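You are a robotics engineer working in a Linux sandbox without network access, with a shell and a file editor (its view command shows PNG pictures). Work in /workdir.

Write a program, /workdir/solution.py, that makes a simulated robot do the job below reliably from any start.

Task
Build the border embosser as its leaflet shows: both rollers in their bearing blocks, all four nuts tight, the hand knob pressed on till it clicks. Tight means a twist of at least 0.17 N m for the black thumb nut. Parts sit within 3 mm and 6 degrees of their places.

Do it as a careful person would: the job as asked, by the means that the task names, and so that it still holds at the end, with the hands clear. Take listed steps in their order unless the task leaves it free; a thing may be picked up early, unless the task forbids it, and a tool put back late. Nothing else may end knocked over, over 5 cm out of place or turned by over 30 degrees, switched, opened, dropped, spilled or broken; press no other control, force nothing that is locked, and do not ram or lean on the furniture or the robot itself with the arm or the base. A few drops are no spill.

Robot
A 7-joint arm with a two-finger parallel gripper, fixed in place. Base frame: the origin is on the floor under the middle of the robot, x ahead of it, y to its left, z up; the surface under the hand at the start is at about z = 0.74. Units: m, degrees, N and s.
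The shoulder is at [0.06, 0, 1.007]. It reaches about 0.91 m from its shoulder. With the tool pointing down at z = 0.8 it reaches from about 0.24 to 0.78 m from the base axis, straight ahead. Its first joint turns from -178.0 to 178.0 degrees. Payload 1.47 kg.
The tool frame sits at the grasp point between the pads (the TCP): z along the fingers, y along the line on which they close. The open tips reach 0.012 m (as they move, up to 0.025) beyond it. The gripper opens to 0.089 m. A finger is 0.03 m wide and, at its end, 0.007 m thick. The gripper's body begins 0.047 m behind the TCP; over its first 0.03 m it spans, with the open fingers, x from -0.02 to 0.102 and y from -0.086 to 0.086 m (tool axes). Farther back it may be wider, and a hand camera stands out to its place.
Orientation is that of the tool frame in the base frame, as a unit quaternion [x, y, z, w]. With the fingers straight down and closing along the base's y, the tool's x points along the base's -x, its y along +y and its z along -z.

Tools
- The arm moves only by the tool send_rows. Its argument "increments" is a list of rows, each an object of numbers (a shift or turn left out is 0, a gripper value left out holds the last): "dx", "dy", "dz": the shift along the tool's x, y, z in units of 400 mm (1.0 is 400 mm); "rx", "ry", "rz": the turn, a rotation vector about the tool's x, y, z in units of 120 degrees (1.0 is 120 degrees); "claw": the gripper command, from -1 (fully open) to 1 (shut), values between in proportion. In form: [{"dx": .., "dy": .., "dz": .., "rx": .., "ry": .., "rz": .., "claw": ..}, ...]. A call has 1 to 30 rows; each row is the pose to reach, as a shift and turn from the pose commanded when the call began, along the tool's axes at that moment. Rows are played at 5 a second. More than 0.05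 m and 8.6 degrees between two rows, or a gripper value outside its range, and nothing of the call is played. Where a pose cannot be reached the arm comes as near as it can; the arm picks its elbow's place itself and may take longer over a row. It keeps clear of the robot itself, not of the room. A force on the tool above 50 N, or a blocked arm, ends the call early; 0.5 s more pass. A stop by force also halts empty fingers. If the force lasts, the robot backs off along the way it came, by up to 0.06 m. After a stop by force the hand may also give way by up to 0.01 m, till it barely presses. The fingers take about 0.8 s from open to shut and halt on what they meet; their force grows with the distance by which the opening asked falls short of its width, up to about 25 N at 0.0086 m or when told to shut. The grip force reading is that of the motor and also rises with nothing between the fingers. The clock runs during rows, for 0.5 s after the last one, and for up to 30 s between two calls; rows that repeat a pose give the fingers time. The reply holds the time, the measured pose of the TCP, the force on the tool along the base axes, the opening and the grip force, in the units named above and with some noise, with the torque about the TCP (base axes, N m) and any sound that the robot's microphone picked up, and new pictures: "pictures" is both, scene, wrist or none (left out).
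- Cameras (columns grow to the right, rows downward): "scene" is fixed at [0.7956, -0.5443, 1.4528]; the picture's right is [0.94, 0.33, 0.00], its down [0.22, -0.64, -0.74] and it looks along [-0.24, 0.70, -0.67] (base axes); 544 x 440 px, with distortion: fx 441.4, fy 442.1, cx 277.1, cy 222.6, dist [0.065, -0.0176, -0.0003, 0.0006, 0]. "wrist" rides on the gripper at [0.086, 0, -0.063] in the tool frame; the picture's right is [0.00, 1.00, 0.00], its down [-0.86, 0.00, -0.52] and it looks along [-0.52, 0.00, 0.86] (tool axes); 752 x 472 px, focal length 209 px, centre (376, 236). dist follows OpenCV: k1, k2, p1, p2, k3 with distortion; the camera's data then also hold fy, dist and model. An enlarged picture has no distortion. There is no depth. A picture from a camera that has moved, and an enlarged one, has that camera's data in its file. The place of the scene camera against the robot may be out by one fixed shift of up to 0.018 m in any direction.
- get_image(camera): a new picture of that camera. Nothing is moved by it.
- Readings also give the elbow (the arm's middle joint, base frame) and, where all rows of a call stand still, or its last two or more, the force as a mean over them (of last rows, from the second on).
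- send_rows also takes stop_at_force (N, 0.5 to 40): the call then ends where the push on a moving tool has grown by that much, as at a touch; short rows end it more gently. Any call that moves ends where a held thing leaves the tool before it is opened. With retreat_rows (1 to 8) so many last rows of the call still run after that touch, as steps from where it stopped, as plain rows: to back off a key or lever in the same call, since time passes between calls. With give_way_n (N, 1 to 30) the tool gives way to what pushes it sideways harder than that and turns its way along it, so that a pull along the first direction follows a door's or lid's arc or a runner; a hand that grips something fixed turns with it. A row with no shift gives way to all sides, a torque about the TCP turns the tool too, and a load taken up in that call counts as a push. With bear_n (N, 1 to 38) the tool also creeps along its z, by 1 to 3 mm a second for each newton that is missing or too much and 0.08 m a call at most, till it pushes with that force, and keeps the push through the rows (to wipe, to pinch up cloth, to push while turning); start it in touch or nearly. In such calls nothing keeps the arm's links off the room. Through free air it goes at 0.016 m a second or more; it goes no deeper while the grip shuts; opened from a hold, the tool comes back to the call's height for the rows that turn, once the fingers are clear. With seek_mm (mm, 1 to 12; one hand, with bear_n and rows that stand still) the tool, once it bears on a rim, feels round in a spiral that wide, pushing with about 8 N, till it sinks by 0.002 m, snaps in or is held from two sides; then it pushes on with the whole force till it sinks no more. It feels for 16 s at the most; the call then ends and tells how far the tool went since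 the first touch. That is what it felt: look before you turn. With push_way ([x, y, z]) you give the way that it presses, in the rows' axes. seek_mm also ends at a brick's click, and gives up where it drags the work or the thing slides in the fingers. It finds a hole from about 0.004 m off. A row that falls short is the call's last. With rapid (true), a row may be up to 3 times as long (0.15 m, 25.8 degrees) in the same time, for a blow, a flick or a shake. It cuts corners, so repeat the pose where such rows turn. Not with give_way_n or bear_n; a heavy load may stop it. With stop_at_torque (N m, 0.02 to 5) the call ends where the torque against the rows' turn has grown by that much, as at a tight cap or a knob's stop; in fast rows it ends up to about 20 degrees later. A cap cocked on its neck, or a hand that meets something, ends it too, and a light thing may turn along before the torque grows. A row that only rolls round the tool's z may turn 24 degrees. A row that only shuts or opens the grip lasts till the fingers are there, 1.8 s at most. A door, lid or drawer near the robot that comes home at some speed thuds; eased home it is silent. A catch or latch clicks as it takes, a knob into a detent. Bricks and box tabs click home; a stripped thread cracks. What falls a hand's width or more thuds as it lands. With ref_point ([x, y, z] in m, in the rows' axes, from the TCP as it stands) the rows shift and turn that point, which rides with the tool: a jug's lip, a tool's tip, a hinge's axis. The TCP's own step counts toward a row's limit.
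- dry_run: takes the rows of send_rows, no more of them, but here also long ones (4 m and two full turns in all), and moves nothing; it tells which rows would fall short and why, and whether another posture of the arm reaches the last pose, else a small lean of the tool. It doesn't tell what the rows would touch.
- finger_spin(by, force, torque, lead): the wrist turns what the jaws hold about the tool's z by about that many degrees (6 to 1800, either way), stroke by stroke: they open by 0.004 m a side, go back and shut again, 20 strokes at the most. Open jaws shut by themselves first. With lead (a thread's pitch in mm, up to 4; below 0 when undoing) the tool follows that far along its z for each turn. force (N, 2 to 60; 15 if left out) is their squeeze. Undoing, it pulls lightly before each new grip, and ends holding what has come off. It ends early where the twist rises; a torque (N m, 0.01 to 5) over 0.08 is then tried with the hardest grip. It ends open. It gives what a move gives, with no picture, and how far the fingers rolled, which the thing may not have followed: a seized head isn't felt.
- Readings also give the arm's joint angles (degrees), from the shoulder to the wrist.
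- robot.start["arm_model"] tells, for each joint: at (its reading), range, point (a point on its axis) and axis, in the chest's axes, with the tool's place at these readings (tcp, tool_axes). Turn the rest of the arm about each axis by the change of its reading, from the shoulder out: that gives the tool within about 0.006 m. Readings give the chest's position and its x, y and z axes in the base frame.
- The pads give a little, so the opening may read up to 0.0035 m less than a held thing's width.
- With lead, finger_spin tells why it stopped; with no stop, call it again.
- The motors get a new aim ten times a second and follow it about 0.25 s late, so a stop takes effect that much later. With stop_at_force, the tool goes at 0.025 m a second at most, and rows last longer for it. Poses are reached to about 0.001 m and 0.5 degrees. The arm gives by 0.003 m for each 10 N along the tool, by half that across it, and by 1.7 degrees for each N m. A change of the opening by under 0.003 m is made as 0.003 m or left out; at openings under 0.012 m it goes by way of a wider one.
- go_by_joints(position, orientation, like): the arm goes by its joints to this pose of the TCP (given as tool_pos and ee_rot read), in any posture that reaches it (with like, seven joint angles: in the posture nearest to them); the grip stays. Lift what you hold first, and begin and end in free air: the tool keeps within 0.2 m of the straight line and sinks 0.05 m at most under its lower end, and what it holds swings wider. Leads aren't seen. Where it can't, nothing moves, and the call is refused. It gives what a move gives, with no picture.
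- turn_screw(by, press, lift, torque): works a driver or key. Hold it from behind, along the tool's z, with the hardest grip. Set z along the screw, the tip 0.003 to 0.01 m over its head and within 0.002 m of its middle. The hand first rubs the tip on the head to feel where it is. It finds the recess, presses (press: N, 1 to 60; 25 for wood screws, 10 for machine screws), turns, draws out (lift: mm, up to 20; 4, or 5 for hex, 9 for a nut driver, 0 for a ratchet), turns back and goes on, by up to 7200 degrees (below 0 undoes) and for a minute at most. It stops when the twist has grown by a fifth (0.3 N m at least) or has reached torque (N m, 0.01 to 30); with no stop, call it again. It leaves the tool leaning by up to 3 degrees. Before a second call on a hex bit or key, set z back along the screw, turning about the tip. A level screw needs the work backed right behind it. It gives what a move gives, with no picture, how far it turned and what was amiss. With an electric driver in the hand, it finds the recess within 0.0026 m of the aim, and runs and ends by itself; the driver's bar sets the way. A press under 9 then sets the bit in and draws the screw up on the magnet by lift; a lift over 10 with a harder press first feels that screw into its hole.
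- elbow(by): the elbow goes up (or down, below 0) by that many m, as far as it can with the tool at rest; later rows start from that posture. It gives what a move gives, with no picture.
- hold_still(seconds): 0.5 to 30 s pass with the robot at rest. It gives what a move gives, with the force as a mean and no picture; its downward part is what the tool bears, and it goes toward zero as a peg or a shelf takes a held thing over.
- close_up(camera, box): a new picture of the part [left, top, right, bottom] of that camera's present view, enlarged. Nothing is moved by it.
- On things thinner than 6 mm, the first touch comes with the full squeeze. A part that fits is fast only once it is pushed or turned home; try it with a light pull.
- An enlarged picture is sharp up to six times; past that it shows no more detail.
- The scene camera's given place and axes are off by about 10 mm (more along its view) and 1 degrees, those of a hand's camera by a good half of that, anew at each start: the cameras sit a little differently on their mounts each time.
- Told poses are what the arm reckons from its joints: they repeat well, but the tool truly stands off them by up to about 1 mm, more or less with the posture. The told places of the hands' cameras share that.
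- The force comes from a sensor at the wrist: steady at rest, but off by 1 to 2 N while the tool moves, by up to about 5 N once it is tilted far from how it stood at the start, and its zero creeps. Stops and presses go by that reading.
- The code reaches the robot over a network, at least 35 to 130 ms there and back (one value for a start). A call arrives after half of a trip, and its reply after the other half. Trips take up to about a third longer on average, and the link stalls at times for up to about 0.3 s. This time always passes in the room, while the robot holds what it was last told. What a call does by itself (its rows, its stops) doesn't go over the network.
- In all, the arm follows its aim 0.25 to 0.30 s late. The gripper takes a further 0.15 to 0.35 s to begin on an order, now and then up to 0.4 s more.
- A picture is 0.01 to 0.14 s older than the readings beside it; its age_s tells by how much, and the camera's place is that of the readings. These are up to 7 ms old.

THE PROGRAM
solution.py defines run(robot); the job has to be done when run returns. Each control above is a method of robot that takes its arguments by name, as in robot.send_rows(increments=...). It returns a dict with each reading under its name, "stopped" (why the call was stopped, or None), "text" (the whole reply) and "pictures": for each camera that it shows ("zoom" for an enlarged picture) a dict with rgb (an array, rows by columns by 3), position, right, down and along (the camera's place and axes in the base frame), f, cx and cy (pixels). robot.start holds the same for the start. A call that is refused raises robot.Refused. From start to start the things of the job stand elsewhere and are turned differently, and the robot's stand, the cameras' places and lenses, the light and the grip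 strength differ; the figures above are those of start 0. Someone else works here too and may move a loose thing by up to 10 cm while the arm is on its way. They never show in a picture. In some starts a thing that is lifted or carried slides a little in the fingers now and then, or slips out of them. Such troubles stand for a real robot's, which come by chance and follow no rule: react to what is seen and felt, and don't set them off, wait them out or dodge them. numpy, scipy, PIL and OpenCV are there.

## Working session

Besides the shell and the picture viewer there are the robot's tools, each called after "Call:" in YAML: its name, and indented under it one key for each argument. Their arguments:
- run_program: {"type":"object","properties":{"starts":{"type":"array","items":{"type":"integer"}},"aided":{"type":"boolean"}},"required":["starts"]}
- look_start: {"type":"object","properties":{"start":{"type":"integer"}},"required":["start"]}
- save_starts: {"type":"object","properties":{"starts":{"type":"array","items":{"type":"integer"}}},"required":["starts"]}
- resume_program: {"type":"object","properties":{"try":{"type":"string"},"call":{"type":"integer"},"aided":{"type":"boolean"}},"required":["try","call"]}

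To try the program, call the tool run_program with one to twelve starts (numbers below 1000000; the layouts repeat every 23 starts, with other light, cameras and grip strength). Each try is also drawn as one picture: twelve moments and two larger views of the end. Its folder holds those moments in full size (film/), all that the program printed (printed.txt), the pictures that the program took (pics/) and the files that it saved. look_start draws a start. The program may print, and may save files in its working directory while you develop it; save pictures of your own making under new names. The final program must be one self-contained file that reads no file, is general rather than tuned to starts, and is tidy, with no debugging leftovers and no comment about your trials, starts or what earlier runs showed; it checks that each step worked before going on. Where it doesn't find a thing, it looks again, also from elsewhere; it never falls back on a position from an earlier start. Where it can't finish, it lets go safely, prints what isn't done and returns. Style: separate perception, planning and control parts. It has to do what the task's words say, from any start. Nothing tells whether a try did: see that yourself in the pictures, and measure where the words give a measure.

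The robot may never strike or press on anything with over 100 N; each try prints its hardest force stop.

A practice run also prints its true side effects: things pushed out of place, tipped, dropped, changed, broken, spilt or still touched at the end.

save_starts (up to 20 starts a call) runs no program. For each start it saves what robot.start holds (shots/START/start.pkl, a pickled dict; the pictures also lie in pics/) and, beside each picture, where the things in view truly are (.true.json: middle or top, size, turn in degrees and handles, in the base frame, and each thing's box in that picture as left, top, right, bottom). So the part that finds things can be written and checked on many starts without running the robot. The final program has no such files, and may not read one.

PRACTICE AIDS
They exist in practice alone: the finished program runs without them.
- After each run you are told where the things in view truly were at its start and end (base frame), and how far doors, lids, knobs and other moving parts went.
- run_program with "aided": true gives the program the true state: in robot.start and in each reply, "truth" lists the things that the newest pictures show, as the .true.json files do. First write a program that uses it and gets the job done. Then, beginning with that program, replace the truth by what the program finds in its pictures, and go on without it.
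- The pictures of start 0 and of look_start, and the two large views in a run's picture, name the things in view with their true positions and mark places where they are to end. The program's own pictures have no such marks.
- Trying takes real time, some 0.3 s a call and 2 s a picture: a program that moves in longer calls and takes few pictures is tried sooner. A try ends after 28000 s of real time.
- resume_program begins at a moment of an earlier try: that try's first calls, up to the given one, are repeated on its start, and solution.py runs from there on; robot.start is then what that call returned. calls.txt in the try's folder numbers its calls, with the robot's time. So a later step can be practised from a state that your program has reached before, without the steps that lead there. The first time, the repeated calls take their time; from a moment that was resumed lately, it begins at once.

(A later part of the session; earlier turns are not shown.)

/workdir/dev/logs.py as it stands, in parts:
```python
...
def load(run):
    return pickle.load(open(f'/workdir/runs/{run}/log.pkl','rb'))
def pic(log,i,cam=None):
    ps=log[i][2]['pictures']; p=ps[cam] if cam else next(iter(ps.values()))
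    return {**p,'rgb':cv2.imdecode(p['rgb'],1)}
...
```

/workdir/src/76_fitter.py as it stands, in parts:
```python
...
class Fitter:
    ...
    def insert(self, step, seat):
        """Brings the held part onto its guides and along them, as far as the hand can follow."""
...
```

```bash
cd /workdir; cat src/76_fitter.py src/90_job.py
```

```text
# ======================================================================================
# Control, part 4: picking, placing, screwing and pressing
# ======================================================================================
class Fitter:
    TOUCH, PUSH = 4.0, 8.0
    NUT_TORQUE = 0.22

    def __init__(self, pilot, scout):
        self.pilot, self.scout, self.arm, self.kinematics = pilot, scout, pilot.arm, pilot.kinematics

    @property
    def bench(self):
        return self.pilot.bench

    def plan(self, part, goal):
        return plan_transfer(self.kinematics, self.bench.obstacles(part), part, goal)

    def take(self, part, goal, transfer):
        """Picks the part up for the goal. Returns the transfer that was used in the end."""
        transfer = self.hover_over(part, goal, transfer)
        grasp, tool = transfer.grasp, transfer.start @ transfer.grasp.tool
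        stand_off = tool @ shift(-STAND_OFF * Z)
        self.arm.glide(stand_off)
        if not self.arm.probe(tool, self.TOUCH, 6 * MM):
            self.arm.glide(self.arm.pose @ shift(-MM * Z))
            if gap(self.arm.pose, tool)[0] > 4 * MM:
                tips = lattice((-0.015, -0.5, 1), (0.015, 0.5, 1), 1) * (1, transfer.opening + 7 * MM, fingertip_reach(grasp.width))
                self.bench.fixed = np.vstack([self.bench.fixed, carry(self.arm.pose, tips + 2 * MM * Z)])
                self.arm.glide(stand_off)
                raise Setback(f'the fingers met something beside the {part.kind.name}')
        self.arm.set_fingers(0)
        self.bench.loose.remove(part)
        if not -4 * MM < self.arm.opening - grasp.width < 2.5 * MM:
            self.arm.set_fingers(transfer.opening)
            self.arm.glide(stand_off)
            raise Setback(f'the fingers did not close on the {part.kind.name}', part.middle)
        self.pilot.held = Held(grasp, inv(grasp.tool))
        self.arm.probe(shift_mm(0, 0, 15) @ self.arm.pose, 15, 5 * MM)
        self.pilot.check_grip()
        return transfer

    def hover_over(self, part, goal, transfer):
        """Brings the open hand close to the part, till a look from there agrees with the plan."""
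        for _ in range(3):
            self.pilot.travel(transfer.start @ transfer.grasp.tool @ shift(-STAND_OFF * Z), transfer.opening)
            seen = self.scout.look_again(part)
            if seen is None:
                self.bench.loose.remove(part)
                raise Setback(f'the {part.kind.name} is not where it was', part.middle)
            moved = part.kind.apart(seen.pose, part.pose)
            transfer.start, part.pose = seen.pose @ inv(part.pose) @ transfer.start, seen.pose
            if np.all(np.less(moved, (3.5 * MM, 6))) and self.kinematics.reaches(transfer.start @ transfer.grasp.tool):
                return transfer
            transfer = self.plan(part, goal)
            if transfer is None:
                break
        raise Setback(f'no good hold on the {part.kind.name}')

    def insert(self, step, seat):
        """Brings the held part onto its guides and along them, as far as the hand can follow."""
        def tool_at(short):
            return self.bench.base @ shift(-short * step.way) @ seat @ inv(self.pilot.held.pose)

        def short():
            self.pilot.check_grip()
            return step.short_of_seat(inv(self.bench.base) @ self.pilot.load.pose)

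        def lookout():
            T = tool_at(step.entry + 3 * MM)
            bottom = step.kind.bottom(T @ self.pilot.held.pose) - self.bench.base[2, 3]
            return shift(0, 0, (POST_TOP + 8) * MM - bottom) @ T

        def slide(to):
            return (self.arm.probe(tool_at(max(to, min(short(), step.entry) - 4 * MM)), self.TOUCH, 1.5 * MM)
                    and self.arm.probe(tool_at(to), self.TOUCH + 1, 8 * MM))

        for _ in range(4):
            self.pilot.travel(lookout())
            self.scout.look_into_hand()
            if gap(self.arm.pose, lookout())[0] > 8 * MM:
                continue
            goal = Goal([], self.bench.base[:3, :3] @ step.way, step.fall + 3 * MM)
            end = goal.fall_from(self.bench.obstacles(), self.pilot.held.grasp, tool_at(0))[0]
            if end == np.inf or not self.kinematics.reaches(tool_at(end)):
                raise Setback(f'the {step.kind.name} sits badly in the fingers')
            end = max(end, (THREAD_TRAVEL + 1.5) * MM) if step.kind is NUT else end
            self.arm.glide(lookout())
            self.arm.probe(tool_at(step.entry + 3 * MM), self.TOUCH, 8 * MM)
            if short() < step.entry + 5 * MM:
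                self.arm.settle(tool_at(step.entry + 3 * MM))
                if not slide(end - 0.7 * MM) and short() > end + 2.5 * MM:
                    self.feel_for_hole(goal.way)
                if short() < end + 2.5 * MM:
                    return
            self.arm.probe(shift(-goal.way * max(step.entry + 4 * MM - short(), 0)) @ self.arm.pose, 15, 5 * MM)
            self.pilot.check_grip()
        raise Setback(f'the {step.kind.name} would not go in')

    def feel_for_hole(self, way):
        self.arm.play([self.arm.aim] * 5, bear_n=self.PUSH, seek_mm=3, push_way=(self.arm.aim[:3, :3].T @ way).tolist())

    def press_till_click(self, step):
        way = self.bench.base[:3, :3] @ step.way
        for force in (self.TOUCH, self.TOUCH, self.PUSH, self.PUSH, 1.5 * self.PUSH, 2 * self.PUSH):
            if 'snap' in self.arm.heard:
                return
            self.arm.probe(shift(1.5 * MM * way) @ self.arm.aim, force, MM)
            self.pilot.check_grip()
        if 'snap' not in self.arm.heard:
            self.arm.probe(shift(-way * (step.entry + 10 * MM)) @ self.arm.pose, self.PUSH, 4 * MM)
            raise Setback(f'the {step.kind.name} did not click')

    def let_go(self, way):
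        """Opens the fingers a little and draws them back against the way in which they came."""
        self.arm.set_fingers(self.pilot.held.grasp.opening(RELEASE_GAP))
        self.pilot.held = None
        self.arm.glide(shift(-way * 20 * MM) @ self.arm.pose)

    def rise_over_posts(self):
        lowest = self.arm.pose[2, 3] + extents(hand_body(self.arm.opening), self.arm.pose[2, :3])[0]
        height = self.bench.base[2, 3] + (POST_TOP + 35) * MM
        self.arm.glide(shift(0, 0, max(0.0, height - lowest)) @ self.arm.pose, 0.02)

    def tighten(self, step, short):
        """Screws down the nut that sits that far short of its seat, till the twist is reached."""
        def tool_at(height):
            tips = carry(self.bench.base, np.r_[step.seat[:2, 3], (BRIDGE_LEVEL + BRIDGE_HEIGHT + 1.5) * MM + height])
            facing = self.kinematics.bearing(shift(tips)) + 180
            return tool_pose(tips, facing, -self.bench.base[:3, 2]) @ shift(-fingertip_reach(width) * Z)

        width = NUT.holds[0].width
        self.pilot.travel(tool_at(short + 20 * MM), width + 10 * MM)
        for _ in range(8):
            self.arm.glide(pose(self.arm.aim[:3, :3], tool_at(short)[:3, 3]), 8 * MM, width + 10 * MM)
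            advance = np.clip(short, 0.05 * MM, 2 * THREAD_PITCH * MM)
            self.arm.spin(720, self.NUT_TORQUE, advance / MM / 2)
            if 'rose to the torque' in str(self.arm.stopped):
                return
            if self.arm.stopped:
                break
            short = max(0.0, short - advance)
        raise Setback('the thumb nut did not get tight', carry(self.bench.base, step.seat[:3, 3]))

    def lay_goal(self, part, rests):
        """A goal that has the part lying on a free spot of the mat, on one of the rests, or None."""
        spots = self.bench.free_spots(part)
        if not len(spots):
            return None
        turns = part.kind.equivalents(30)
        poses = [part.kind.resting(up, yaw, spots[0]) @ E for up in rests for yaw in range(0, 360, 30) for E in turns]
        return Goal(poses, -Z, 12 * MM)

    def lay_down(self, end):
        """Sets the held part down at that pose, or as near as the hand gets."""
        tool = end @ inv(self.pilot.held.pose)
        fall = Goal([], -Z, 0.1).fall_from(self.bench.obstacles(), self.pilot.held.grasp, tool)[0]
        self.pilot.travel(shift(0, 0, min(fall, 0.1) + 12 * MM) @ tool)
        self.arm.probe(shift(0, 0, min(fall, 0.1) - MM) @ tool, self.TOUCH)
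        self.pilot.check_grip()
        self.bench.loose.append(Part(self.pilot.held.kind, end, LIKELY))
        self.let_go(-Z)
# ======================================================================================
# The job
# ======================================================================================
class Job:
    TRIES = 8

    def __init__(self, robot):
        self.troubles = (Setback, robot.Refused)
        self.pilot = Pilot(robot)
        self.scout = Scout(self.pilot)
        self.fitter = Fitter(self.pilot, self.scout)

    @property
    def bench(self):
        return self.pilot.bench

    def persist(self, action, *arguments):
        for _ in range(self.TRIES):
            try:
                return action(*arguments)
            except self.troubles as trouble:
                print(f'Trying again: {trouble}.')
                self.astray = getattr(trouble, 'near', None)
                last = trouble
        raise GiveUp(str(last))

    def build(self):
        self.astray = None
        self.persist(self.scout.survey)
        for step in STEPS:
            self.persist(self.carry_out, step)

    def carry_out(self, step):
        self.recover(step)
        self.mount(step)
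        self.confirm(step)

    def recover(self, step):
        if self.pilot.held:
            self.put_aside()
        near, self.astray = self.astray, None
        self.scout.search(step.kind, self.bench.base[:3, 3] if near is None else near)

    def put_aside(self):
        load = self.pilot.load
        up = max(load.kind.rests, key=lambda up: load.pose[2, :3] @ up)
        goal = self.fitter.lay_goal(load, [up])
        if goal is None:
            raise GiveUp('there is no free spot on the mat')
        self.fitter.lay_down(min(goal.poses, key=lambda T: self.pilot.kinematics.strain(T @ inv(self.pilot.held.pose))))

    def mount(self, step):
        bench, fitter = self.bench, self.fitter
        parts = bench.loose_of(step.kind)
        if not parts:
            raise Setback(f'no {step.kind.name} is to be seen')
        parts = [part for part in parts if bench.over_base(part.middle[None])[0]] or parts
        base = bench.base
        goal = Goal([base @ step.seat @ E for E in step.kind.equivalents(15)], base[:3, :3] @ step.way, step.fall)
        plans = [(transfer, part) for part in parts if (transfer := fitter.plan(part, goal))]
        if not plans:
            raise Setback(f'the {step.kind.name} cannot be taken as it lies')
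        transfer, part = min(plans, key=lambda plan: plan[0].cost)
        transfer = fitter.take(part, goal, transfer)
        self.pilot.arm.heard = ''
        fitter.insert(step, inv(base) @ transfer.end)
        if step.kind is KNOB:
            fitter.press_till_click(step)
        fitter.let_go(goal.way)

    def confirm(self, step):
        short = self.check_seat(step, (THREAD_TRAVEL + 2.5) * MM if step.kind is NUT else 2.5 * MM)
        if step.kind is NUT:
            self.fitter.tighten(step, short)
            self.check_seat(step, 2 * MM)
        self.bench.done.append(step)

    def check_seat(self, step, allowed):
        self.fitter.rise_over_posts()
        seen = self.scout.look_at_seat(step)
        if seen is None:
            raise Setback(f'the {step.kind.name} is not on its seat', carry(self.bench.base, step.seat[:3, 3]))
        short = step.short_of_seat(inv(self.bench.base) @ seen.pose)
        if short > allowed:
            self.bench.loose.append(seen)
            raise Setback(f'the {step.kind.name} is {short / MM:.0f} mm short of its seat')
        return max(short, 0.0)


def run(robot):
    job = Job(robot)
    try:
        job.build()
        print('The embosser is built.')
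    except GiveUp as reason:
        print(f'Not finished: {reason}.')
```

```bash
cd /workdir; cat src/74_scout.py src/40_bench.py
```

```text
# ======================================================================================
# Control, part 3: going to look
# ======================================================================================
class Scout:
    TABLE_ABOUT = 0.74
    KINDS = list(dict.fromkeys(step.kind for step in STEPS))

    def __init__(self, pilot):
        self.pilot, self.arm, self.eyes, self.kinematics = pilot, pilot.arm, pilot.eyes, pilot.kinematics

    @property
    def bench(self):
        return self.pilot.bench

    def survey(self):
        """Finds the base, the leaflet and all loose parts, and learns how the camera sits on the hand."""
        self.pilot.bench = Bench(self.find_base())
        leaflet_views = self.look_at_leaflet()
        self.place_leaflet(leaflet_views)
        tiles = [view for x in (-0.36, -0.12, 0.12, 0.36) for view in self.look_along_mat(x)]
        self.calibrate(tiles)
        for view in leaflet_views + tiles:
            self.eyes.mounting.correct(view)
        self.place_leaflet(leaflet_views)
        bench = self.bench
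        bench.take_stock([part for kind in self.KINDS for part in self.spot(tiles, kind, range(kind.usual_rests))])
        bench.mat = find_mat(tiles, bench.base[:3, 3], bench.mat_level, bench.bodies())
        if bench.mat is not None:
            bench.fixed = find_rests(tiles, bench.mat, bench.mat_level + REST_HEIGHT * MM, bench.bodies())
        for kind in self.KINDS:
            self.search(kind, bench.base[:3, 3])

    def find_base(self):
        level, start = self.TABLE_ABOUT + MAT_THICKNESS * MM, self.arm.pose
        high = shift(0, 0, max(0.0, level + 0.36 - start[2, 3])) @ start
        for swivel in (0, -30, 30, -60, 60, -90, 90):
            target = turn(Z, swivel) @ high
            if not self.kinematics.reaches(target):
                continue
            self.arm.play(self.kinematics.crossing(self.arm.aim, target, 0.04, 7.5))
            view = self.eyes.wide()
            guesses = propose(view, BASE, [0], level, lambda places: np.hypot(*places[:, :2].T) < 0.9, 3, 4 * MM)
            if guesses:
                base = best_fit([view], BASE, [T for _, T in guesses], (), 8 * MM, (15 * MM, (1, 1, 5)))
                if base.belief > LIKELY:
                    return shift(*base.pose[:2, 3], level + PLATE_THICKNESS * MM) @ turn(Z, heading(base.pose[:3, 0]))
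        raise GiveUp('the base of the embosser is nowhere to be seen')

    def look_at_leaflet(self):
        """Two wide pictures, side by side, of what stands behind the base."""
        around = shift(self.bench.base[:3, 3]) @ turn(Z, self.kinematics.bearing(self.bench.base))
        first, second = (viewpoint(self.eyes.mounting.told, carry(around, (-0.06, s * 0.06, 0.46)),
                                   heading(-around[:3, 0]), 45) for s in SIDES)
        self.arm.go_by_joints(first, self.kinematics.solve(first))
        views = [self.eyes.wide()]
        self.pilot.travel(second)
        return views + [self.eyes.wide()]

    def place_leaflet(self, views):
        self.bench.board = find_board(triangulate_features(*views), self.bench.table_level)

    def look_along_mat(self, x):
        base = self.bench.base
        if not self.pilot.go_to_see(carry(base, (x, -0.15, 0.36)), heading(-base[:3, 1])):
            return []
        return [self.eyes.close(carry(base, [(x, -0.29, 0), (x, 0.25, 0)]), 0)]

    def calibrate(self, tiles):
        """Looks at the base from four sides and feels how high it is."""
        bench, mounting = self.bench, self.eyes.mounting
        views = [view for view in tiles if view.inside(view.project(carry(bench.base, BASE.shape.corners))).all()]
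        for roll, slant in ((105, 12), (35, 31), (-35, 12), (-105, 31)):
            facing = self.kinematics.bearing(bench.base) + 180 + roll
            eye = carry(bench.base, (0, -0.01, 0.04)) + carry(turn(Z, facing) @ turn(Y, 4 - slant), 0.25 * Z)
            self.pilot.travel(viewpoint(mounting.told, eye, facing, 31 - slant))
            views.append(self.eyes.close(carry(bench.base, BASE.shape.corners), 14))
        sightings = [(view, fit) for view in views if (fit := self.base_in(view, 0.06)) and fit.support > LIKELY]
        if len(sightings) < 4:
            raise Setback('the base did not show from enough sides')
        bench.base = mounting.calibrate(*zip(*sightings), bench.base[2, 3])
        bench.base = mounting.calibrate(*zip(*sightings), self.feel_post() - POST_TOP * MM)

    def base_in(self, view, within):
        """The base's fit in the view, at most that far from where it was, or None."""
        def allowed(places):
            return np.linalg.norm(places - BASE.middle(self.bench.base), axis=1) < np.hypot(within, 0.06)

        others = [self.pilot.load.body] if self.pilot.held else []
        fits = []
        for _, T in propose(view, BASE, [0], self.bench.mat_level, allowed, 2):
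            mounted = [(step.kind.shape, T @ step.seat) for step in self.bench.done]
            for reach in (5 * MM, 1.5 * MM):
                fit = fit_shape([view], BASE.shape, T, reach, others + mounted, (15 * MM, (1.5, 1.5, 5)))
                T = fit.pose
            fits.append(fit)
        return max(fits, key=lambda fit: fit.support, default=None)

    def feel_post(self):
        """The height of a post's top, from a light touch with the shut fingers."""
        top = carry(self.bench.base, np.array([-POST_X, -POST_Y, POST_TOP]) * MM)
        touch = tool_pose(top, self.kinematics.bearing(shift(top)) + 180) @ shift(0, 3.5 * MM, -fingertip_reach(0))
        self.pilot.travel(shift_mm(0, 0, 20) @ touch, 0)
        if self.arm.probe(shift_mm(0, 0, -20) @ touch, 2, 2 * MM):
            raise Setback('the fingers missed the post')
        self.arm.glide(shift_mm(0, 0, 2) @ self.arm.pose)
        self.arm.probe(shift_mm(0, 0, -8) @ self.arm.pose, 1.5, 0.7 * MM)
        return self.arm.pose[2, 3] - fingertip_reach(0)

    def spot(self, views, kind, rests, on_base=False):
        """The parts of the kind that may show in the views, on the mat and table or else on the base's plate."""
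        bench = self.bench

        def allowed(places):
            return bench.before_board(places) & (bench.over_base(places) == on_base)

        level = bench.base[2, 3] if on_base else bench.mat_level - MM
        return find_parts(views, kind, bench.wanted(kind), rests, level, allowed, [p.body for p in bench.assembly])

    def search(self, kind, near):
        """Looks for missing parts of the kind, however they lie: first around near, then farther and farther off."""
        bench = self.bench
        first = np.r_[near[:2], bench.mat_level]
        places = carry(bench.base, lattice((-0.48, -0.2, 0), (0.48, 0.16, 0), 0.24))
        places[:, 2] = bench.mat_level
        for place in [first, *sorted(places, key=lambda place: np.linalg.norm(place - first))]:
            if not bench.lacks(kind):
                return
            views = [self.eyes.close(place + lattice((-0.15, -0.15, 0), (0.15, 0.15, 0), 1), 0) for s in SIDES
                     if self.pilot.go_to_see(place + carry(turn(Z, heading(place)), (-0.03, s * 0.08, 0.27)))]
            rests = range(len(kind.rests))
            bench.take_stock(self.spot(views, kind, rests) + self.spot(views, kind, rests, on_base=True))

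    def look_again(self, part):
        """The part as a close picture from here shows it, or None if it is not there any more."""
        view = self.eyes.close(carry(part.pose, part.kind.shape.corners), 22)
        others = self.bench.bodies(without=part)
        seen = best_fit([view], part.kind, [part.pose], others, slack=(3 * MM, 6))
        if seen.belief < CERTAIN:
            seen = max(seen, examine([view], part.kind, part.pose, view.eye, others), key=lambda p: p.belief)
        seen.pose = part.kind.nearest(part.kind.levelled(seen.pose), part.pose)
        return seen if seen.belief > LIKELY else None

    def look_at_base(self, more_views=()):
        """Brings the base's pose up to date, with a wide look if it has been moved. Returns the picture."""
        bench = self.bench
        view = self.eyes.close(carry(bench.base, BASE.shape.corners))
        others = [part.body for part in bench.mounted + ([self.pilot.load] if self.pilot.held else [])]
        level = shift(bench.base[:3, 3]) @ turn(Z, heading(bench.base[:3, 0]))
        fit = fit_shape([view, *more_views], BASE.shape, level, 3 * MM, others, ((4 * MM, 4 * MM, MM), (0.3, 0.3, 3)))
        if fit.support < LIKELY:
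            view = self.eyes.close(carry(bench.base, lattice((-0.2, -0.2, 0), (0.2, 0.16, 0), 1)))
            fit = max(fit, self.base_in(view, 0.13) or fit, key=lambda fit: fit.support)
        if fit.support < DOUBTFUL + 0.1:
            raise Setback('the base is not where it was')
        bench.base = fit.pose
        return view

    def look_into_hand(self):
        """Brings the poses of the held part and of the base up to date, from the same pictures."""
        load, tool = self.pilot.load, self.arm.pose
        view = self.eyes.close(carry(load.pose, load.kind.shape.corners), 20)
        seen = best_fit([view], load.kind, [load.pose], (), 3 * MM, (2.5 * MM, 3))
        if seen.belief < CERTAIN:
            slides = [shift(tool[:3, :3] @ (x * MM, 0, z * MM)) @ turn(tool[:3, 1], angle, load.middle) @ load.pose
                      for x, z, angle in itertools.product((-5, 0, 5), (0, 5), (-10, 0, 10))]
            seen = max(seen, best_fit([view], load.kind, slides, (), 4 * MM, (5 * MM, 8)), key=lambda p: p.belief)
        if seen.belief > DOUBTFUL + 0.1:
            self.pilot.held.pose = inv(tool) @ load.kind.nearest(seen.pose, load.pose)
        self.look_at_base([view])

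    def look_at_seat(self, step):
        """The step's part as it sits on its seat or on the way there, or None if it does not show there."""
        corners = carry(step.seat, step.kind.shape.corners)
        view = self.eyes.close(carry(self.bench.base, np.vstack([corners, corners - 15 * MM * step.way])), 20)
        views = [view, self.look_at_base([view])]
        base, others = self.bench.base, self.bench.bodies()
        slack = (np.where(step.way != 0, 3 * MM, 0.8 * MM), 2)
        seen = best_fit(views, step.kind, [base @ step.seat], others, 2.5 * MM, slack)
        if seen.belief < CERTAIN:
            starts = [base @ shift(-back * step.way) @ step.seat for back in np.arange(4 * MM, step.entry + MM, 4 * MM)]
            seen = max(seen, best_fit(views, step.kind, starts, others, 2.5 * MM, slack), key=lambda p: p.belief)
        return seen if seen.belief > LIKELY - 0.1 else None
# ======================================================================================
# Perception, part 5: what is known of the bench
# ======================================================================================
class Bench:
    def __init__(self, base):
        self.base = base
        self.mat, self.board = None, None
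        self.fixed = np.zeros((0, 3))   # points on things that stay where they are
        self.loose = []                 # parts that lie about
        self.done = []                  # steps whose parts sit on the base

    @property
    def mat_level(self):
        return self.base[2, 3] - PLATE_THICKNESS * MM

    @property
    def table_level(self):
        return self.mat_level - MAT_THICKNESS * MM

    @property
    def mounted(self):
        return [Part(step.kind, self.base @ step.seat) for step in self.done]

    @property
    def assembly(self):
        return [Part(BASE, self.base)] + self.mounted

    def bodies(self, without=None):
        return [part.body for part in self.assembly + self.loose if part is not without]

    def loose_of(self, kind):
        return [part for part in self.loose if part.kind is kind]

    def wanted(self, kind):
        return sum(step.kind is kind for step in STEPS if step not in self.done)

    def lacks(self, kind):
        return len(self.loose_of(kind)) < self.wanted(kind)

    def within_mat(self, point):
        """How far inside the mat's edge the point is."""
        return np.inf if self.mat is None else cv2.pointPolygonTest(self.mat, tuple(map(float, point[:2])), True)

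    def obstacles(self, without=None):
        """All there is to hit, but for that part; beside the mat, its floor is the table."""
        points = [self.fixed] + [part.points for part in self.assembly + self.loose if part is not without]
        if self.board:
            shape, T = self.board
            points.append(carry(T, lattice(np.r_[shape.low[:2], 6 * MM], np.r_[shape.high[:2], 6 * MM], 10 * MM)))
        off_mat = without is not None and self.within_mat(without.middle) < -22 * MM
        return Obstacles(np.vstack(points), self.table_level if off_mat else self.mat_level)

    def before_board(self, places):
        if not self.board:
            return np.ones(len(places), bool)
        shape, T = self.board
        x, _, z = carry(inv(T), places).T
        return (z > 3 * MM) | (x < shape.low[0] + 0.02) | (x > shape.high[0] - 0.02)

    def over_base(self, places):
        local = carry(inv(self.base), places)[:, :2]
        return ((local > BASE.shape.low[:2]) & (local < BASE.shape.high[:2])).all(1)

    def take_stock(self, found):
        """Merges newly found parts into the known ones. Of two that overlap, the likelier stays."""
        found = [part for part in found if part.belief > LIKELY and not any(part.overlaps(m) for m in self.mounted)]
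        kept = [old for old in self.loose if not any(new.kind is old.kind and new.overlaps(old) for new in found)]
        self.loose = []
        for part in without_overlaps(kept + found):
            if self.lacks(part.kind):
                self.loose.append(part)

    def free_spots(self, part):
        """Places on the mat with room for the part and the hand, the roomiest first."""
        places = carry(self.base, lattice((-0.3, -0.2, 0), (0.3, 0.06, 0), 0.02))
        places[:, 2] = self.mat_level
        room = KDTree(self.obstacles(part).points[:, :2]).query(places[:, :2])[0]
        room = np.minimum(room, [self.within_mat(place) + 0.02 for place in places])
        return places[np.argsort(-room)][np.sort(room)[::-1] > part.kind.shape.radius + 0.025]
```

```bash
cd /workdir; cat src/30_edges.py src/36_finder.py
```

```text
# ======================================================================================
# Perception, part 1: fitting a known shape to the edges in pictures
# ======================================================================================
class View:
    """A picture with its pinhole camera. told is the camera's pose as the robot reports it."""

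    def __init__(self, picture, tool=None, screens=()):
        axes = np.array([picture['right'], picture['down'], picture['along']], float).T
        self.camera = self.told = pose(Rotation.from_matrix(axes).as_matrix(), picture['position'])
        self.rgb, self.f = np.ascontiguousarray(picture['rgb']), picture['f']
        self.middle = np.array([picture['cx'], picture['cy']], float) - 0.5
        self.size = np.array(self.rgb.shape[1::-1])
        self.tool, self.screens = tool, screens
        self.white = np.full(3, 180, np.float32)

    def tones(self):
        return cv2.GaussianBlur(np.log(self.rgb.astype(np.float32) + 24), (0, 0), 0.7)

    def colours(self):
        """Hue, saturation and brightness, with the light's own colour taken out."""
        return cv2.cvtColor(cv2.blur(self.rgb / self.white, (5, 5)), cv2.COLOR_RGB2HSV)

    @property
    def eye(self):
        return self.camera[:3, 3]

    def project(self, points):
        local = carry(inv(self.camera), points)
        depth = np.maximum(local[..., 2:], 1e-3)
        return self.middle + self.f * local[..., :2] / depth

    def rays(self, pixels):
        flat = (np.asarray(pixels, float) - self.middle) / self.f
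        return np.concatenate([flat, np.ones_like(flat[..., :1])], -1) @ self.camera[:3, :3].T

    def on_level(self, pixels, height):
        """Where the rays through the pixels meet the horizontal plane at that height."""
        rays = self.rays(pixels)
        return self.eye + rays * ((height - self.eye[2]) / np.minimum(rays[..., 2:], -1e-3))

    def inside(self, pixels, margin=3):
        return ((pixels >= margin) & (pixels <= self.size - 1 - margin)).all(-1)

    def pixel_size(self, point):
        return max(carry(inv(self.camera), point)[2], 0.02) / self.f

    def unscreened(self, points, others=()):
        """Which points neither the hand nor the other bodies (shape, pose) hide."""
        free = np.ones(len(points), bool)
        for shape, T in [*self.screens, *others]:
            back = inv(T)
            free &= ~shape.hides(carry(back, self.eye), carry(back, points), 0.8 * MM)
        return free


def sample(image, pixels):
    flat = pixels.reshape(len(pixels), -1, 2).astype(np.float32)
    values = cv2.remap(image, flat[..., 0], flat[..., 1], cv2.INTER_LINEAR, borderMode=cv2.BORDER_REPLICATE)
    return values.reshape(pixels.shape[:-1] + image.shape[2:])


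class EdgeMatches:
    """The visible edge points of a shape in one view, each with the picture's edges found across it."""
    STEP, KEPT, FAINT, INDEPENDENT = 0.5, 4, 0.022, 30

    def __init__(self, view, shape, T, reach, others=()):
        self.view = view
        points, tangents = shape.contour(carry(inv(T), view.eye))
        world = carry(T, points)
        pixels = view.project(world)
        along = view.project(carry(T, points + 0.1 * MM * tangents)) - pixels
        keep = view.inside(pixels) & view.unscreened(world, others)
        keep &= np.linalg.norm(along, axis=1) * view.pixel_size(carry(T, shape.centre)) > 0.02 * MM
        self.share = keep.mean() if len(keep) else 0.0
        self.keep, self.points, self.pixels, along = keep, points[keep], pixels[keep], unit(along[keep])
        self.normals = np.c_[-along[:, 1], along[:, 0]]
        self.offsets = self.strengths = np.zeros((0, self.KEPT))
        if keep.any():
            self._search(along, reach)

    def _search(self, along, reach):
        steps = np.arange(-np.ceil(reach) - 2, np.ceil(reach) + 2.01, self.STEP)
        line = self.pixels[:, None] + steps[:, None] * self.normals[:, None]
        profile = sum(sample(self.view.tones, line + k * along[:, None]) for k in (-2, -1, 0, 1, 2)) / 5
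        slope = np.linalg.norm(profile[:, 2:] - profile[:, :-2], axis=2) / (2 * self.STEP * np.sqrt(3))
        before, at, after = slope[:, :-2], slope[:, 1:-1], slope[:, 2:]
        peaks = np.where((at >= before) & (at > after), at, 0)
        fine = steps[2:-2] + 0.5 * self.STEP * (before - after) / np.minimum(before - 2 * at + after, -1e-9)
        best = np.argsort(-peaks, axis=1)[:, :self.KEPT]
        peaks = np.take_along_axis(peaks, best, 1)
        self.offsets = np.where(peaks > 0, np.take_along_axis(fine, best, 1), 1e3)
        rank = np.sqrt(peaks / (peaks[:, :1] + 1e-9))
        self.strengths = rank * peaks ** 2 / (peaks ** 2 + self.FAINT ** 2)

    def _likelihoods(self, T, sigma):
        moved = ((self.view.project(carry(T, self.points)) - self.pixels) * self.normals).sum(1)
        misses = self.offsets - moved[:, None]
        return misses, self.strengths * np.exp(-0.5 * (misses / sigma) ** 2)

    def support(self, T, sigma):
        return self._likelihoods(T, sigma)[1].max(1)

    def linearise(self, T, sigma):
        """Residuals in pixels, their weights, and their slopes for a step of the shape and of the camera.

        Neighbouring points err alike, so all of them together count as no more than INDEPENDENT.
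        """
        misses, likely = self._likelihoods(T, sigma)
        total = likely.sum(1)
        residuals = (misses * likely).sum(1) / (total + 1e-9)
        to_camera = inv(self.view.camera) @ T
        local = carry(to_camera, self.points)
        pull = np.c_[self.normals, -(self.normals * local[:, :2]).sum(1) / local[:, 2]] * self.view.f / local[:, 2:]
        own = pull @ to_camera[:3, :3]
        weights = total / (total + 0.15) / sigma ** 2 * self.INDEPENDENT / max(len(total), self.INDEPENDENT)
        return residuals, weights, np.c_[own, np.cross(self.points, own)], -np.c_[pull, np.cross(local, pull)]


@dataclass
class Fit:
    pose: np.ndarray
    support: float      # the share of the visible edges that the pictures bear out
    share: float        # the share of the edges that are in view
    spread: np.ndarray  # covariance of the pose, in the shape's own axes


def fit_shape(views, shape, guess, reach, others=(), slack=(30 * MM, 30.0), anchor=None):
    """Moves the shape from the guess, by up to about reach, till its edges lie on those of the views.

    slack tells how far (shift, degrees; one value or three each) the pose may be from anchor (default: the guess).
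    """
    T, anchor = guess.copy(), guess if anchor is None else anchor
    firm = np.diag(1 / np.r_[np.broadcast_to(slack[0], 3), np.radians(np.broadcast_to(slack[1], 3))] ** 2)
    stages = max(2, int(np.ceil(np.log2(reach / (0.3 * MM)))) + 1)
    for stage in range(stages):
        blur = shape.rough if stage == stages - 1 else max(shape.rough, 0.5 * reach * 0.5 ** stage)
        sigmas = [max(0.9, blur / v.pixel_size(carry(T, shape.centre))) for v in views]
        matches = [EdgeMatches(v, shape, T, 2.5 * s + 1, others) for v, s in zip(views, sigmas)]
        for _ in range(5):
            normal, right = firm.copy(), -firm @ untwist(inv(anchor) @ T)
            for match, sigma in zip(matches, sigmas):
                residuals, weights, slopes, _ = match.linearise(T, sigma)
                weighted = slopes.T * weights
                normal += weighted @ slopes
                right += weighted @ residuals
            T = T @ twist(np.linalg.solve(normal, right))
    support = np.concatenate([m.support(T, max(1.0, 2 * shape.rough / m.view.pixel_size(carry(T, shape.centre))))
                              for m in matches])
    return Fit(T, support.mean() if len(support) > 12 else 0.0, max(m.share for m in matches), np.linalg.inv(normal))
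# ======================================================================================
# Perception, part 4: telling the true parts from what only looks like them
# ======================================================================================
DOUBTFUL, LIKELY, CERTAIN = 0.25, 0.5, 0.7


@dataclass(eq=False)
class Part:
    """A loose part, where it was last seen, and how well the pictures bore that out."""
    kind: Kind
    pose: np.ndarray
    belief: float = 1.0

    @property
    def body(self):
        return self.kind.shape, self.pose

    @property
    def middle(self):
        return self.kind.middle(self.pose)

    @property
    def points(self):
        return carry(self.pose, self.kind.shape.skin)

    def overlaps(self, other):
        if np.linalg.norm(self.middle - other.middle) > self.kind.shape.radius + other.kind.shape.radius:
            return False
        return any((b.kind.shape.distance(carry(inv(b.pose), a.points)) < 0.5 * MM).mean() > 0.15
                   for a, b in ((self, other), (other, self)))


def weigh(views, kind, fit, others=()):
    """The part as fitted, believed in as far as both its edges and its paint show."""
    seen, painted = np.sum([paint_share(view, kind, fit.pose, others) for view in views], axis=0)
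    return Part(kind, fit.pose, fit.support * min(1.0, painted / (0.75 * seen + 1)) * min(1.0, fit.share / 0.5))


def best_fit(views, kind, starts, others, reach=3.5 * MM, slack=(8 * MM, 12)):
    fits = [fit_shape(views, kind.shape, T, reach, others, slack) for T in starts]
    return max((weigh(views, kind, fit, others) for fit in fits), key=lambda part: part.belief)


def examine(views, kind, guess, eye, others=()):
    """Fits the part near a guess that was made from eye, trying other depths and, if in doubt, other tilts."""
    middle = kind.middle(guess)
    views = [v for v in views if v.inside(v.project(middle), 0)]
    if not views:
        return Part(kind, guess, 0.0)
    part = best_fit(views, kind, [shift(unit(eye - middle) * depth * MM) @ guess for depth in (-5, 1, 7)], others)
    if DOUBTFUL < part.belief < CERTAIN:
        tilt = min(25.0, np.degrees(6 * MM / kind.shape.radius) + 5)
        tilted = [turn(axis, s * tilt, part.middle) @ part.pose for axis in (X, Y) for s in SIDES]
        part = max(part, best_fit(views, kind, tilted, others), key=lambda part: part.belief)
    return Part(kind, kind.levelled(part.pose), part.belief)


def find_parts(views, kind, count, rests, level, allowed, others=()):
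    """The parts of the kind that the views may show, of which about count are expected, the likeliest first."""
    guesses = [(score, T, view) for view in views for score, T in propose(view, kind, rests, level, allowed, count + 1)]
    found = []
    for score, T, view in sorted(guesses, key=lambda guess: -guess[0]):
        sure = without_overlaps([part for part in found if part.belief > CERTAIN])
        same = [part for part in sure if part.overlaps(Part(kind, T))]
        if score > (0.3 if len(sure) < count else 0.45) and not any(kind.apart(T, p.pose)[1] < 35 for p in same):
            found.append(examine(views, kind, T, view.eye, others))
    return without_overlaps(found)


def without_overlaps(parts):
    kept = []
    for part in sorted(parts, key=lambda part: -part.belief):
        if not any(part.overlaps(other) for other in kept):
            kept.append(part)
    return kept


def chart_paint(views, paint, places, others=()):
    """For each of the places, in how many views it shows, and in how many of them in that paint."""
    shows, painted = np.zeros((2, len(places)), int)
    for view in views:
        pixels = view.project(places)
        seen = np.flatnonzero(view.inside(pixels))
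        seen = seen[view.unscreened(places[seen], others)]
        u, v = pixels[seen].round().astype(int).T
        shows[seen] += 1
        painted[seen] += paint_mask(view, paint)[v, u]
    return shows, painted


def find_mat(views, middle, level, others):
    """The corners (4 x 2) of the dark mat around the middle, or None."""
    flat = lattice(middle[:2] - 0.6, middle[:2] + 0.6, 6 * MM)
    places = np.c_[flat, np.full(len(flat), level)]
    shows, bare = chart_paint(views, 'table', places, others)
    dark = (2 * bare <= shows) & (chart_paint(views, 'table', places)[0] > 0)
    dark = dark.astype(np.uint8).reshape(len(np.unique(flat[:, 0])), -1)
    dark = cv2.morphologyEx(dark, cv2.MORPH_OPEN, cv2.getStructuringElement(cv2.MORPH_ELLIPSE, (9, 9)))
    labels = cv2.connectedComponents(dark)[1].ravel()
    if not labels.any():
        return None
    return cv2.boxPoints(cv2.minAreaRect(flat[labels == np.bincount(labels)[1:].argmax() + 1].astype(np.float32)))


def find_rests(views, outline, level, others):
    """Points on the wooden rests and chocks, which stand up to that level on the mat."""
    flat = lattice(outline.min(0), outline.max(0), 3 * MM)
    places = np.c_[flat, np.full(len(flat), level)]
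    shows, wooden = chart_paint(views, 'wood', places, others)
    return places[2 * wooden > shows]
```

```bash
cd /workdir; cat dev/trace.py dev/rec.py dev/logs.py dev/build.py dev/core.py; ls runs/012_start5/pics | tail -30; tail -50 runs/012_start5/calls.txt | cut -c1-150
```

```text
import traceback as _tb, os as _os
_real_run=run
def _show(T): e=untwist(T); return '%s %s'%((e[:3]*1000).round(1),np.degrees(e[3:]).round(1))
def _install(r,out):
    def say(*a): out('%4d %6.0f'%(r.n,next(e[2]['time_s'] for e in r.log[::-1] if 'time_s' in e[2])),*a)
    def wrap_(cls,name,before=None,after=None):
        f=getattr(cls,name)
        def g(self,*a,**k):
            c=before(self,*a,**k) if before else None
            try: o=f(self,*a,**k)
            except Exception as e:
                if not getattr(e,'_said',0): say('!!',name,type(e).__name__,e); e._said=1
                raise
            if after: after(self,o,c,*a,**k)
            return o
        setattr(cls,name,g)
    def rd(s,o,c,reply,aim=None):
        if s.stopped or reply.get('heard'): say('      stop:',str(s.stopped)[:110],'| heard',reply.get('heard'),'F',s.force,'w',s.opening)
    wrap_(Arm,'read',after=rd)
    wrap_(Arm,'spin',after=lambda s,o,c,*a:say('   spin',a,s.reply.get('fingers rolled'),s.reply.get('strokes'),s.joints,s.reply['moment']))
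    wrap_(Arm,'raise_elbow',lambda s:say('   elbow',s.joints))
    wrap_(Pilot,'go_round',lambda s,t:say('   go_round',gap(s.arm.pose,t),s.arm.joints))
    wrap_(Scout,'feel_post',after=lambda s,o,c:say('post top',o,s.arm.force,'mount',_show(s.eyes.mounting.error)))
    wrap_(Scout,'survey',after=lambda s,o,c:say('survey',_show(s.eyes.mounting.error),s.bench.base[:3,3],[(p.kind.name[:5],round(float(p.belief),2)) for p in s.bench.loose[-3:]],len(s.bench.loose)))
    wrap_(Bench,'take_stock',after=lambda s,o,c,f:len(f)<15 and say('   stock',[(p.kind.name[:5],round(float(p.belief),2),(carry(inv(s.base),p.middle)*1000).round().tolist(),round(angle_between(p.pose[:3,2],Z))) for p in f[:5]]))
    wrap_(Scout,'look_again',after=lambda s,o,c,p:say('   look_again',o and ('%.2f'%o.belief,_show(inv(p.pose)@o.pose))))
    wrap_(Scout,'look_at_base',lambda s,*a:s.bench.base,lambda s,o,c,*a:say('      base',_show(inv(c)@s.bench.base),'%.2f'%_last['fit'].support,'z %.1f'%(s.bench.base[2,3]*1000)))
    wrap_(Scout,'look_into_hand',lambda s:s.pilot.held.pose,lambda s,o,c:say('   in hand',_show(s.pilot.held.pose@shift(s.pilot.held.kind.shape.centre)@inv(c@shift(s.pilot.held.kind.shape.centre))),((s.pilot.held.kind.middle(s.pilot.held.pose)-s.pilot.held.kind.middle(c))*1000).round(1),'%.2f'%_last['part'].belief))
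    wrap_(Scout,'look_at_seat',after=lambda s,o,c,st:say('   seat',o and ('%.2f'%o.belief,_show(inv(s.bench.base@st.seat)@o.pose))))
    def tk(s,part,goal,t):
        a,b=t.start@t.grasp.tool,t.end@t.grasp.tool
        say('   take',(carry(inv(s.bench.base),part.middle)*1000).round(),'cost %.0f lean %.0f/%.0f roll %.0f/%.0f'%(t.cost,angle_between(a[:3,2],-Z),angle_between(b[:3,2],-Z),s.kinematics.roll(a),s.kinematics.roll(b)),(t.grasp.tool[:3,3]*1000).round())
    wrap_(Fitter,'take',tk,lambda s,o,c,*a:say('   held w %.1f'%(s.arm.opening*1000),s.arm.force))
    wrap_(Fitter,'insert',after=lambda s,o,c,st,seat:say('   inserted',_show(inv(s.bench.base@seat)@s.pilot.load.pose),s.arm.force,s.arm.joints))
    wrap_(Fitter,'feel_for_hole',lambda s,w:say('   SEEK from',(carry(inv(s.bench.base),s.pilot.load.pose[:3,3])*1000).round(1)),lambda s,o,c,w:say('   SEEK to',(carry(inv(s.bench.base),s.pilot.load.pose[:3,3])*1000).round(1),s.arm.reply['text'][-260:].replace('\n',' ')))
    wrap_(Fitter,'lay_down',lambda s,e:say('   lay_down',(carry(inv(s.bench.base),e[:3,3])*1000).round()))
    def step(s,st):
        say('STEP',STEPS.index(st),st.kind.name)
        b=s.bench; m=s.pilot.eyes.mounting
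        if not s.pilot.held: _states[r.n]=dict(base=b.base,mat=b.mat,fixed=b.fixed,board=b.board and (b.board[0].low,b.board[0].high,b.board[1]),loose=[(p.kind.name,p.pose,p.belief) for p in b.loose],done=[STEPS.index(d) for d in b.done],mount=(m.told,m.error,m.offset),white=s.pilot.eyes.white,astray=s.astray,start=r.log[0][2] if not _states else None,pose=s.pilot.arm.pose)
    wrap_(Job,'carry_out',step)
    global fit_shape,best_fit
    def rem(f,key):
        def g(*a,**k): _last[key]=o=f(*a,**k); return o
        return g
    fit_shape,best_fit=rem(fit_shape,'fit'),rem(best_fit,'part')
_last={}; _states={}
def run(robot):
    r=Recorder(robot); f=open('trace.txt','w')
    _install(r,lambda *a:print(*a,file=f,flush=True))
    try: _real_run(r)
    except Exception: _tb.print_exc(file=f); print(_tb.format_exc()[-600:])
    finally: r.save(); _pk.dump(_states,open('states.pkl','wb')); f.close()
import pickle as _pk, time as _time
np.set_printoptions(precision=4,suppress=True,linewidth=200)
class Recorder:
    """Development wrapper: logs every call and reply."""
    def __init__(s, robot):
        s._r=robot; s.start=robot.start; s.Refused=robot.Refused; s.log=[('start',{},s._pack(robot.start))]; s.n=0
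    def _pack(s,o):
        o=dict(o); o['pictures']={c:{**p,'rgb':cv2.imencode('.png',p['rgb'],[cv2.IMWRITE_PNG_COMPRESSION,1])[1]} for c,p in (o.get('pictures') or {}).items()}
        return o
    def __getattr__(s,name):
        def call(**kw):
            o=getattr(s._r,name)(**kw); s.n+=1; s.log.append((name,kw,s._pack(o))); return o
        return call
    def save(s): _pk.dump(s.log,open('log.pkl','wb'))
import pickle, cv2, numpy as np
from core import *
def load(run):
    return pickle.load(open(f'/workdir/runs/{run}/log.pkl','rb'))
def pic(log,i,cam=None):
    ps=log[i][2]['pictures']; p=ps[cam] if cam else next(iter(ps.values()))
    return {**p,'rgb':cv2.imdecode(p['rgb'],1)}
def reading(log,i):
    while 'tool_pos' not in log[i][2]: i-=1
    return log[i][2]
def tool_at(log,i):
    r=reading(log,i); return pose(Rotation.from_quat(r['ee_rot']).as_matrix(),r['tool_pos'])
def view(log,i,white=None):
    r=reading(log,i); T=tool_at(log,i)
    v=View(pic(log,i,'wrist' if i==0 else None),T,[(Shape(finger_solids(r['grip_width'])+PALM_SOLIDS[:1],spacing=50),T)])
    v.white=white if white is not None else white_point(View(pic(log,0,'wrist')))
    return v
def tagged(log,tag): return [view(log,i) for i,e in enumerate(log) if e[2].get('tag')==tag]
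def show(T): e=untwist(T); return '%s mm %s deg'%((e[:3]*1000).round(2),np.degrees(e[3:]).round(2))
"""build.py [script]: solution.py = src/*.py (+ recorder and a development script)"""
import sys, glob
parts=[open(f).read().rstrip('\n')+'\n' for f in sorted(glob.glob('/workdir/src/*.py'))]
if len(sys.argv)>1: parts+=[open('/workdir/dev/rec.py').read()]+[open(f).read() for f in sys.argv[1:]]
open('/workdir/solution.py','w').write('\n\n'.join(parts))
compile(open('/workdir/solution.py').read(),'solution.py','exec')
import glob as _g, os as _o
for _f in sorted(_g.glob('/workdir/src/*.py')):
    exec(compile(open(_f).read(), _f, 'exec'), globals())
np.set_printoptions(precision=4,suppress=True,linewidth=200)
def draw(view, bodies, img=None, scale=1, colour=(0,255,0)):
    img = view.rgb[:,:,::-1].copy() if img is None else img
    if scale!=1: img=cv2.resize(img,None,fx=scale,fy=scale,interpolation=cv2.INTER_CUBIC)
    for shape,T in bodies:
        p,_=shape.contour(carry(inv(T),view.eye)); w=carry(T,p)
        w=w[carry(inv(view.camera),w)[:,2]>0.01]
        for u in view.project(w):
            u=(u+0.5)*scale-0.5
            if np.abs(u).max()<5000: cv2.circle(img,(int(round(u[0]*16)),int(round(u[1]*16))),12,colour,-1,cv2.LINE_AA,4)
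    return img
389_zoom.json
389_zoom.png
396_zoom.json
396_zoom.png
397_zoom.json
397_zoom.png
398_zoom.json
398_zoom.png
400_zoom.json
400_zoom.png
401_zoom.json
401_zoom.png
402_zoom.json
402_zoom.png
404_zoom.json
404_zoom.png
405_zoom.json
405_zoom.png
406_zoom.json
406_zoom.png
416_zoom.json
416_zoom.png
417_zoom.json
417_zoom.png
418_zoom.json
418_zoom.png
420_zoom.json
420_zoom.png
422_zoom.json
422_zoom.png
331 524.8 s send_rows
332 525.9 s send_rows
333 526.9 s send_rows
334 528.8 s send_rows
335 530.0 s send_rows
336 531.2 s send_rows
337 532.9 s send_rows
338 534.1 s send_rows
339 535.1 s send_rows
340 535.3 s close_up
341 535.5 s close_up
342 535.7 s close_up
343 538.8 s send_rows
344 538.9 s close_up
345 541.0 s send_rows
346 541.1 s close_up
347 553.5 s send_rows
348 553.6 s close_up
349 554.7 s send_rows
350 557.2 s send_rows
351 559.0 s send_rows
352 560.7 s send_rows
353 563.8 s send_rows
354 563.9 s close_up
355 564.1 s close_up
356 564.3 s close_up
357 566.7 s send_rows
358 566.9 s close_up
359 567.0 s close_up
360 567.3 s close_up
361 569.7 s send_rows
362 569.9 s close_up
363 570.1 s close_up
364 570.3 s close_up
365 572.2 s send_rows
366 573.3 s send_rows
367 574.4 s send_rows
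368 575.4 s send_rows
369 577.2 s send_rows
370 578.3 s send_rows
371 580.1 s send_rows
372 581.4 s send_rows
373 582.4 s send_rows
374 582.6 s close_up
375 582.7 s close_up
376 583.0 s close_up
377 586.3 s send_rows
378 586.5 s close_up
379 588.5 s send_rows
380 588.7 s close_up
```

```bash
cd /workdir; cat dev/mont.py; cat > /tmp/a.py <<'E'
import sys; sys.path.insert(0,'/workdir/dev')
from logs import *
log=load('012_start5')
ims=[cv2.resize(pic(log,i)['rgb'][:,:,::-1],(752,472)) for i in (340,341,342,355)]
cv2.imwrite('/workdir/view/a.png',np.vstack([np.hstack(ims[:2]),np.hstack(ims[2:])]))
print([pic(log,i)['rgb'].shape for i in (340,341,342)])
E
python3 /tmp/a.py
```

```text
import sys, cv2, numpy as np
def mont(ims, cols, out, scale=1.0):
    ims=[cv2.imread(i) if isinstance(i,str) else i for i in ims]
    if scale!=1: ims=[cv2.resize(i,None,fx=scale,fy=scale,interpolation=cv2.INTER_AREA) for i in ims]
    h=max(i.shape[0] for i in ims); w=max(i.shape[1] for i in ims)
    rows=(len(ims)+cols-1)//cols
    M=np.zeros((rows*h,cols*w,3),np.uint8)
    for k,i in enumerate(ims): M[k//cols*h:k//cols*h+i.shape[0],k%cols*w:k%cols*w+i.shape[1]]=i
    cv2.imwrite(out,M)
if __name__=='__main__':
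    mont(sys.argv[3:],int(sys.argv[1]),'/workdir/view/m.png',float(sys.argv[2]))
[(472, 752, 3), (472, 752, 3), (472, 752, 3)]
```

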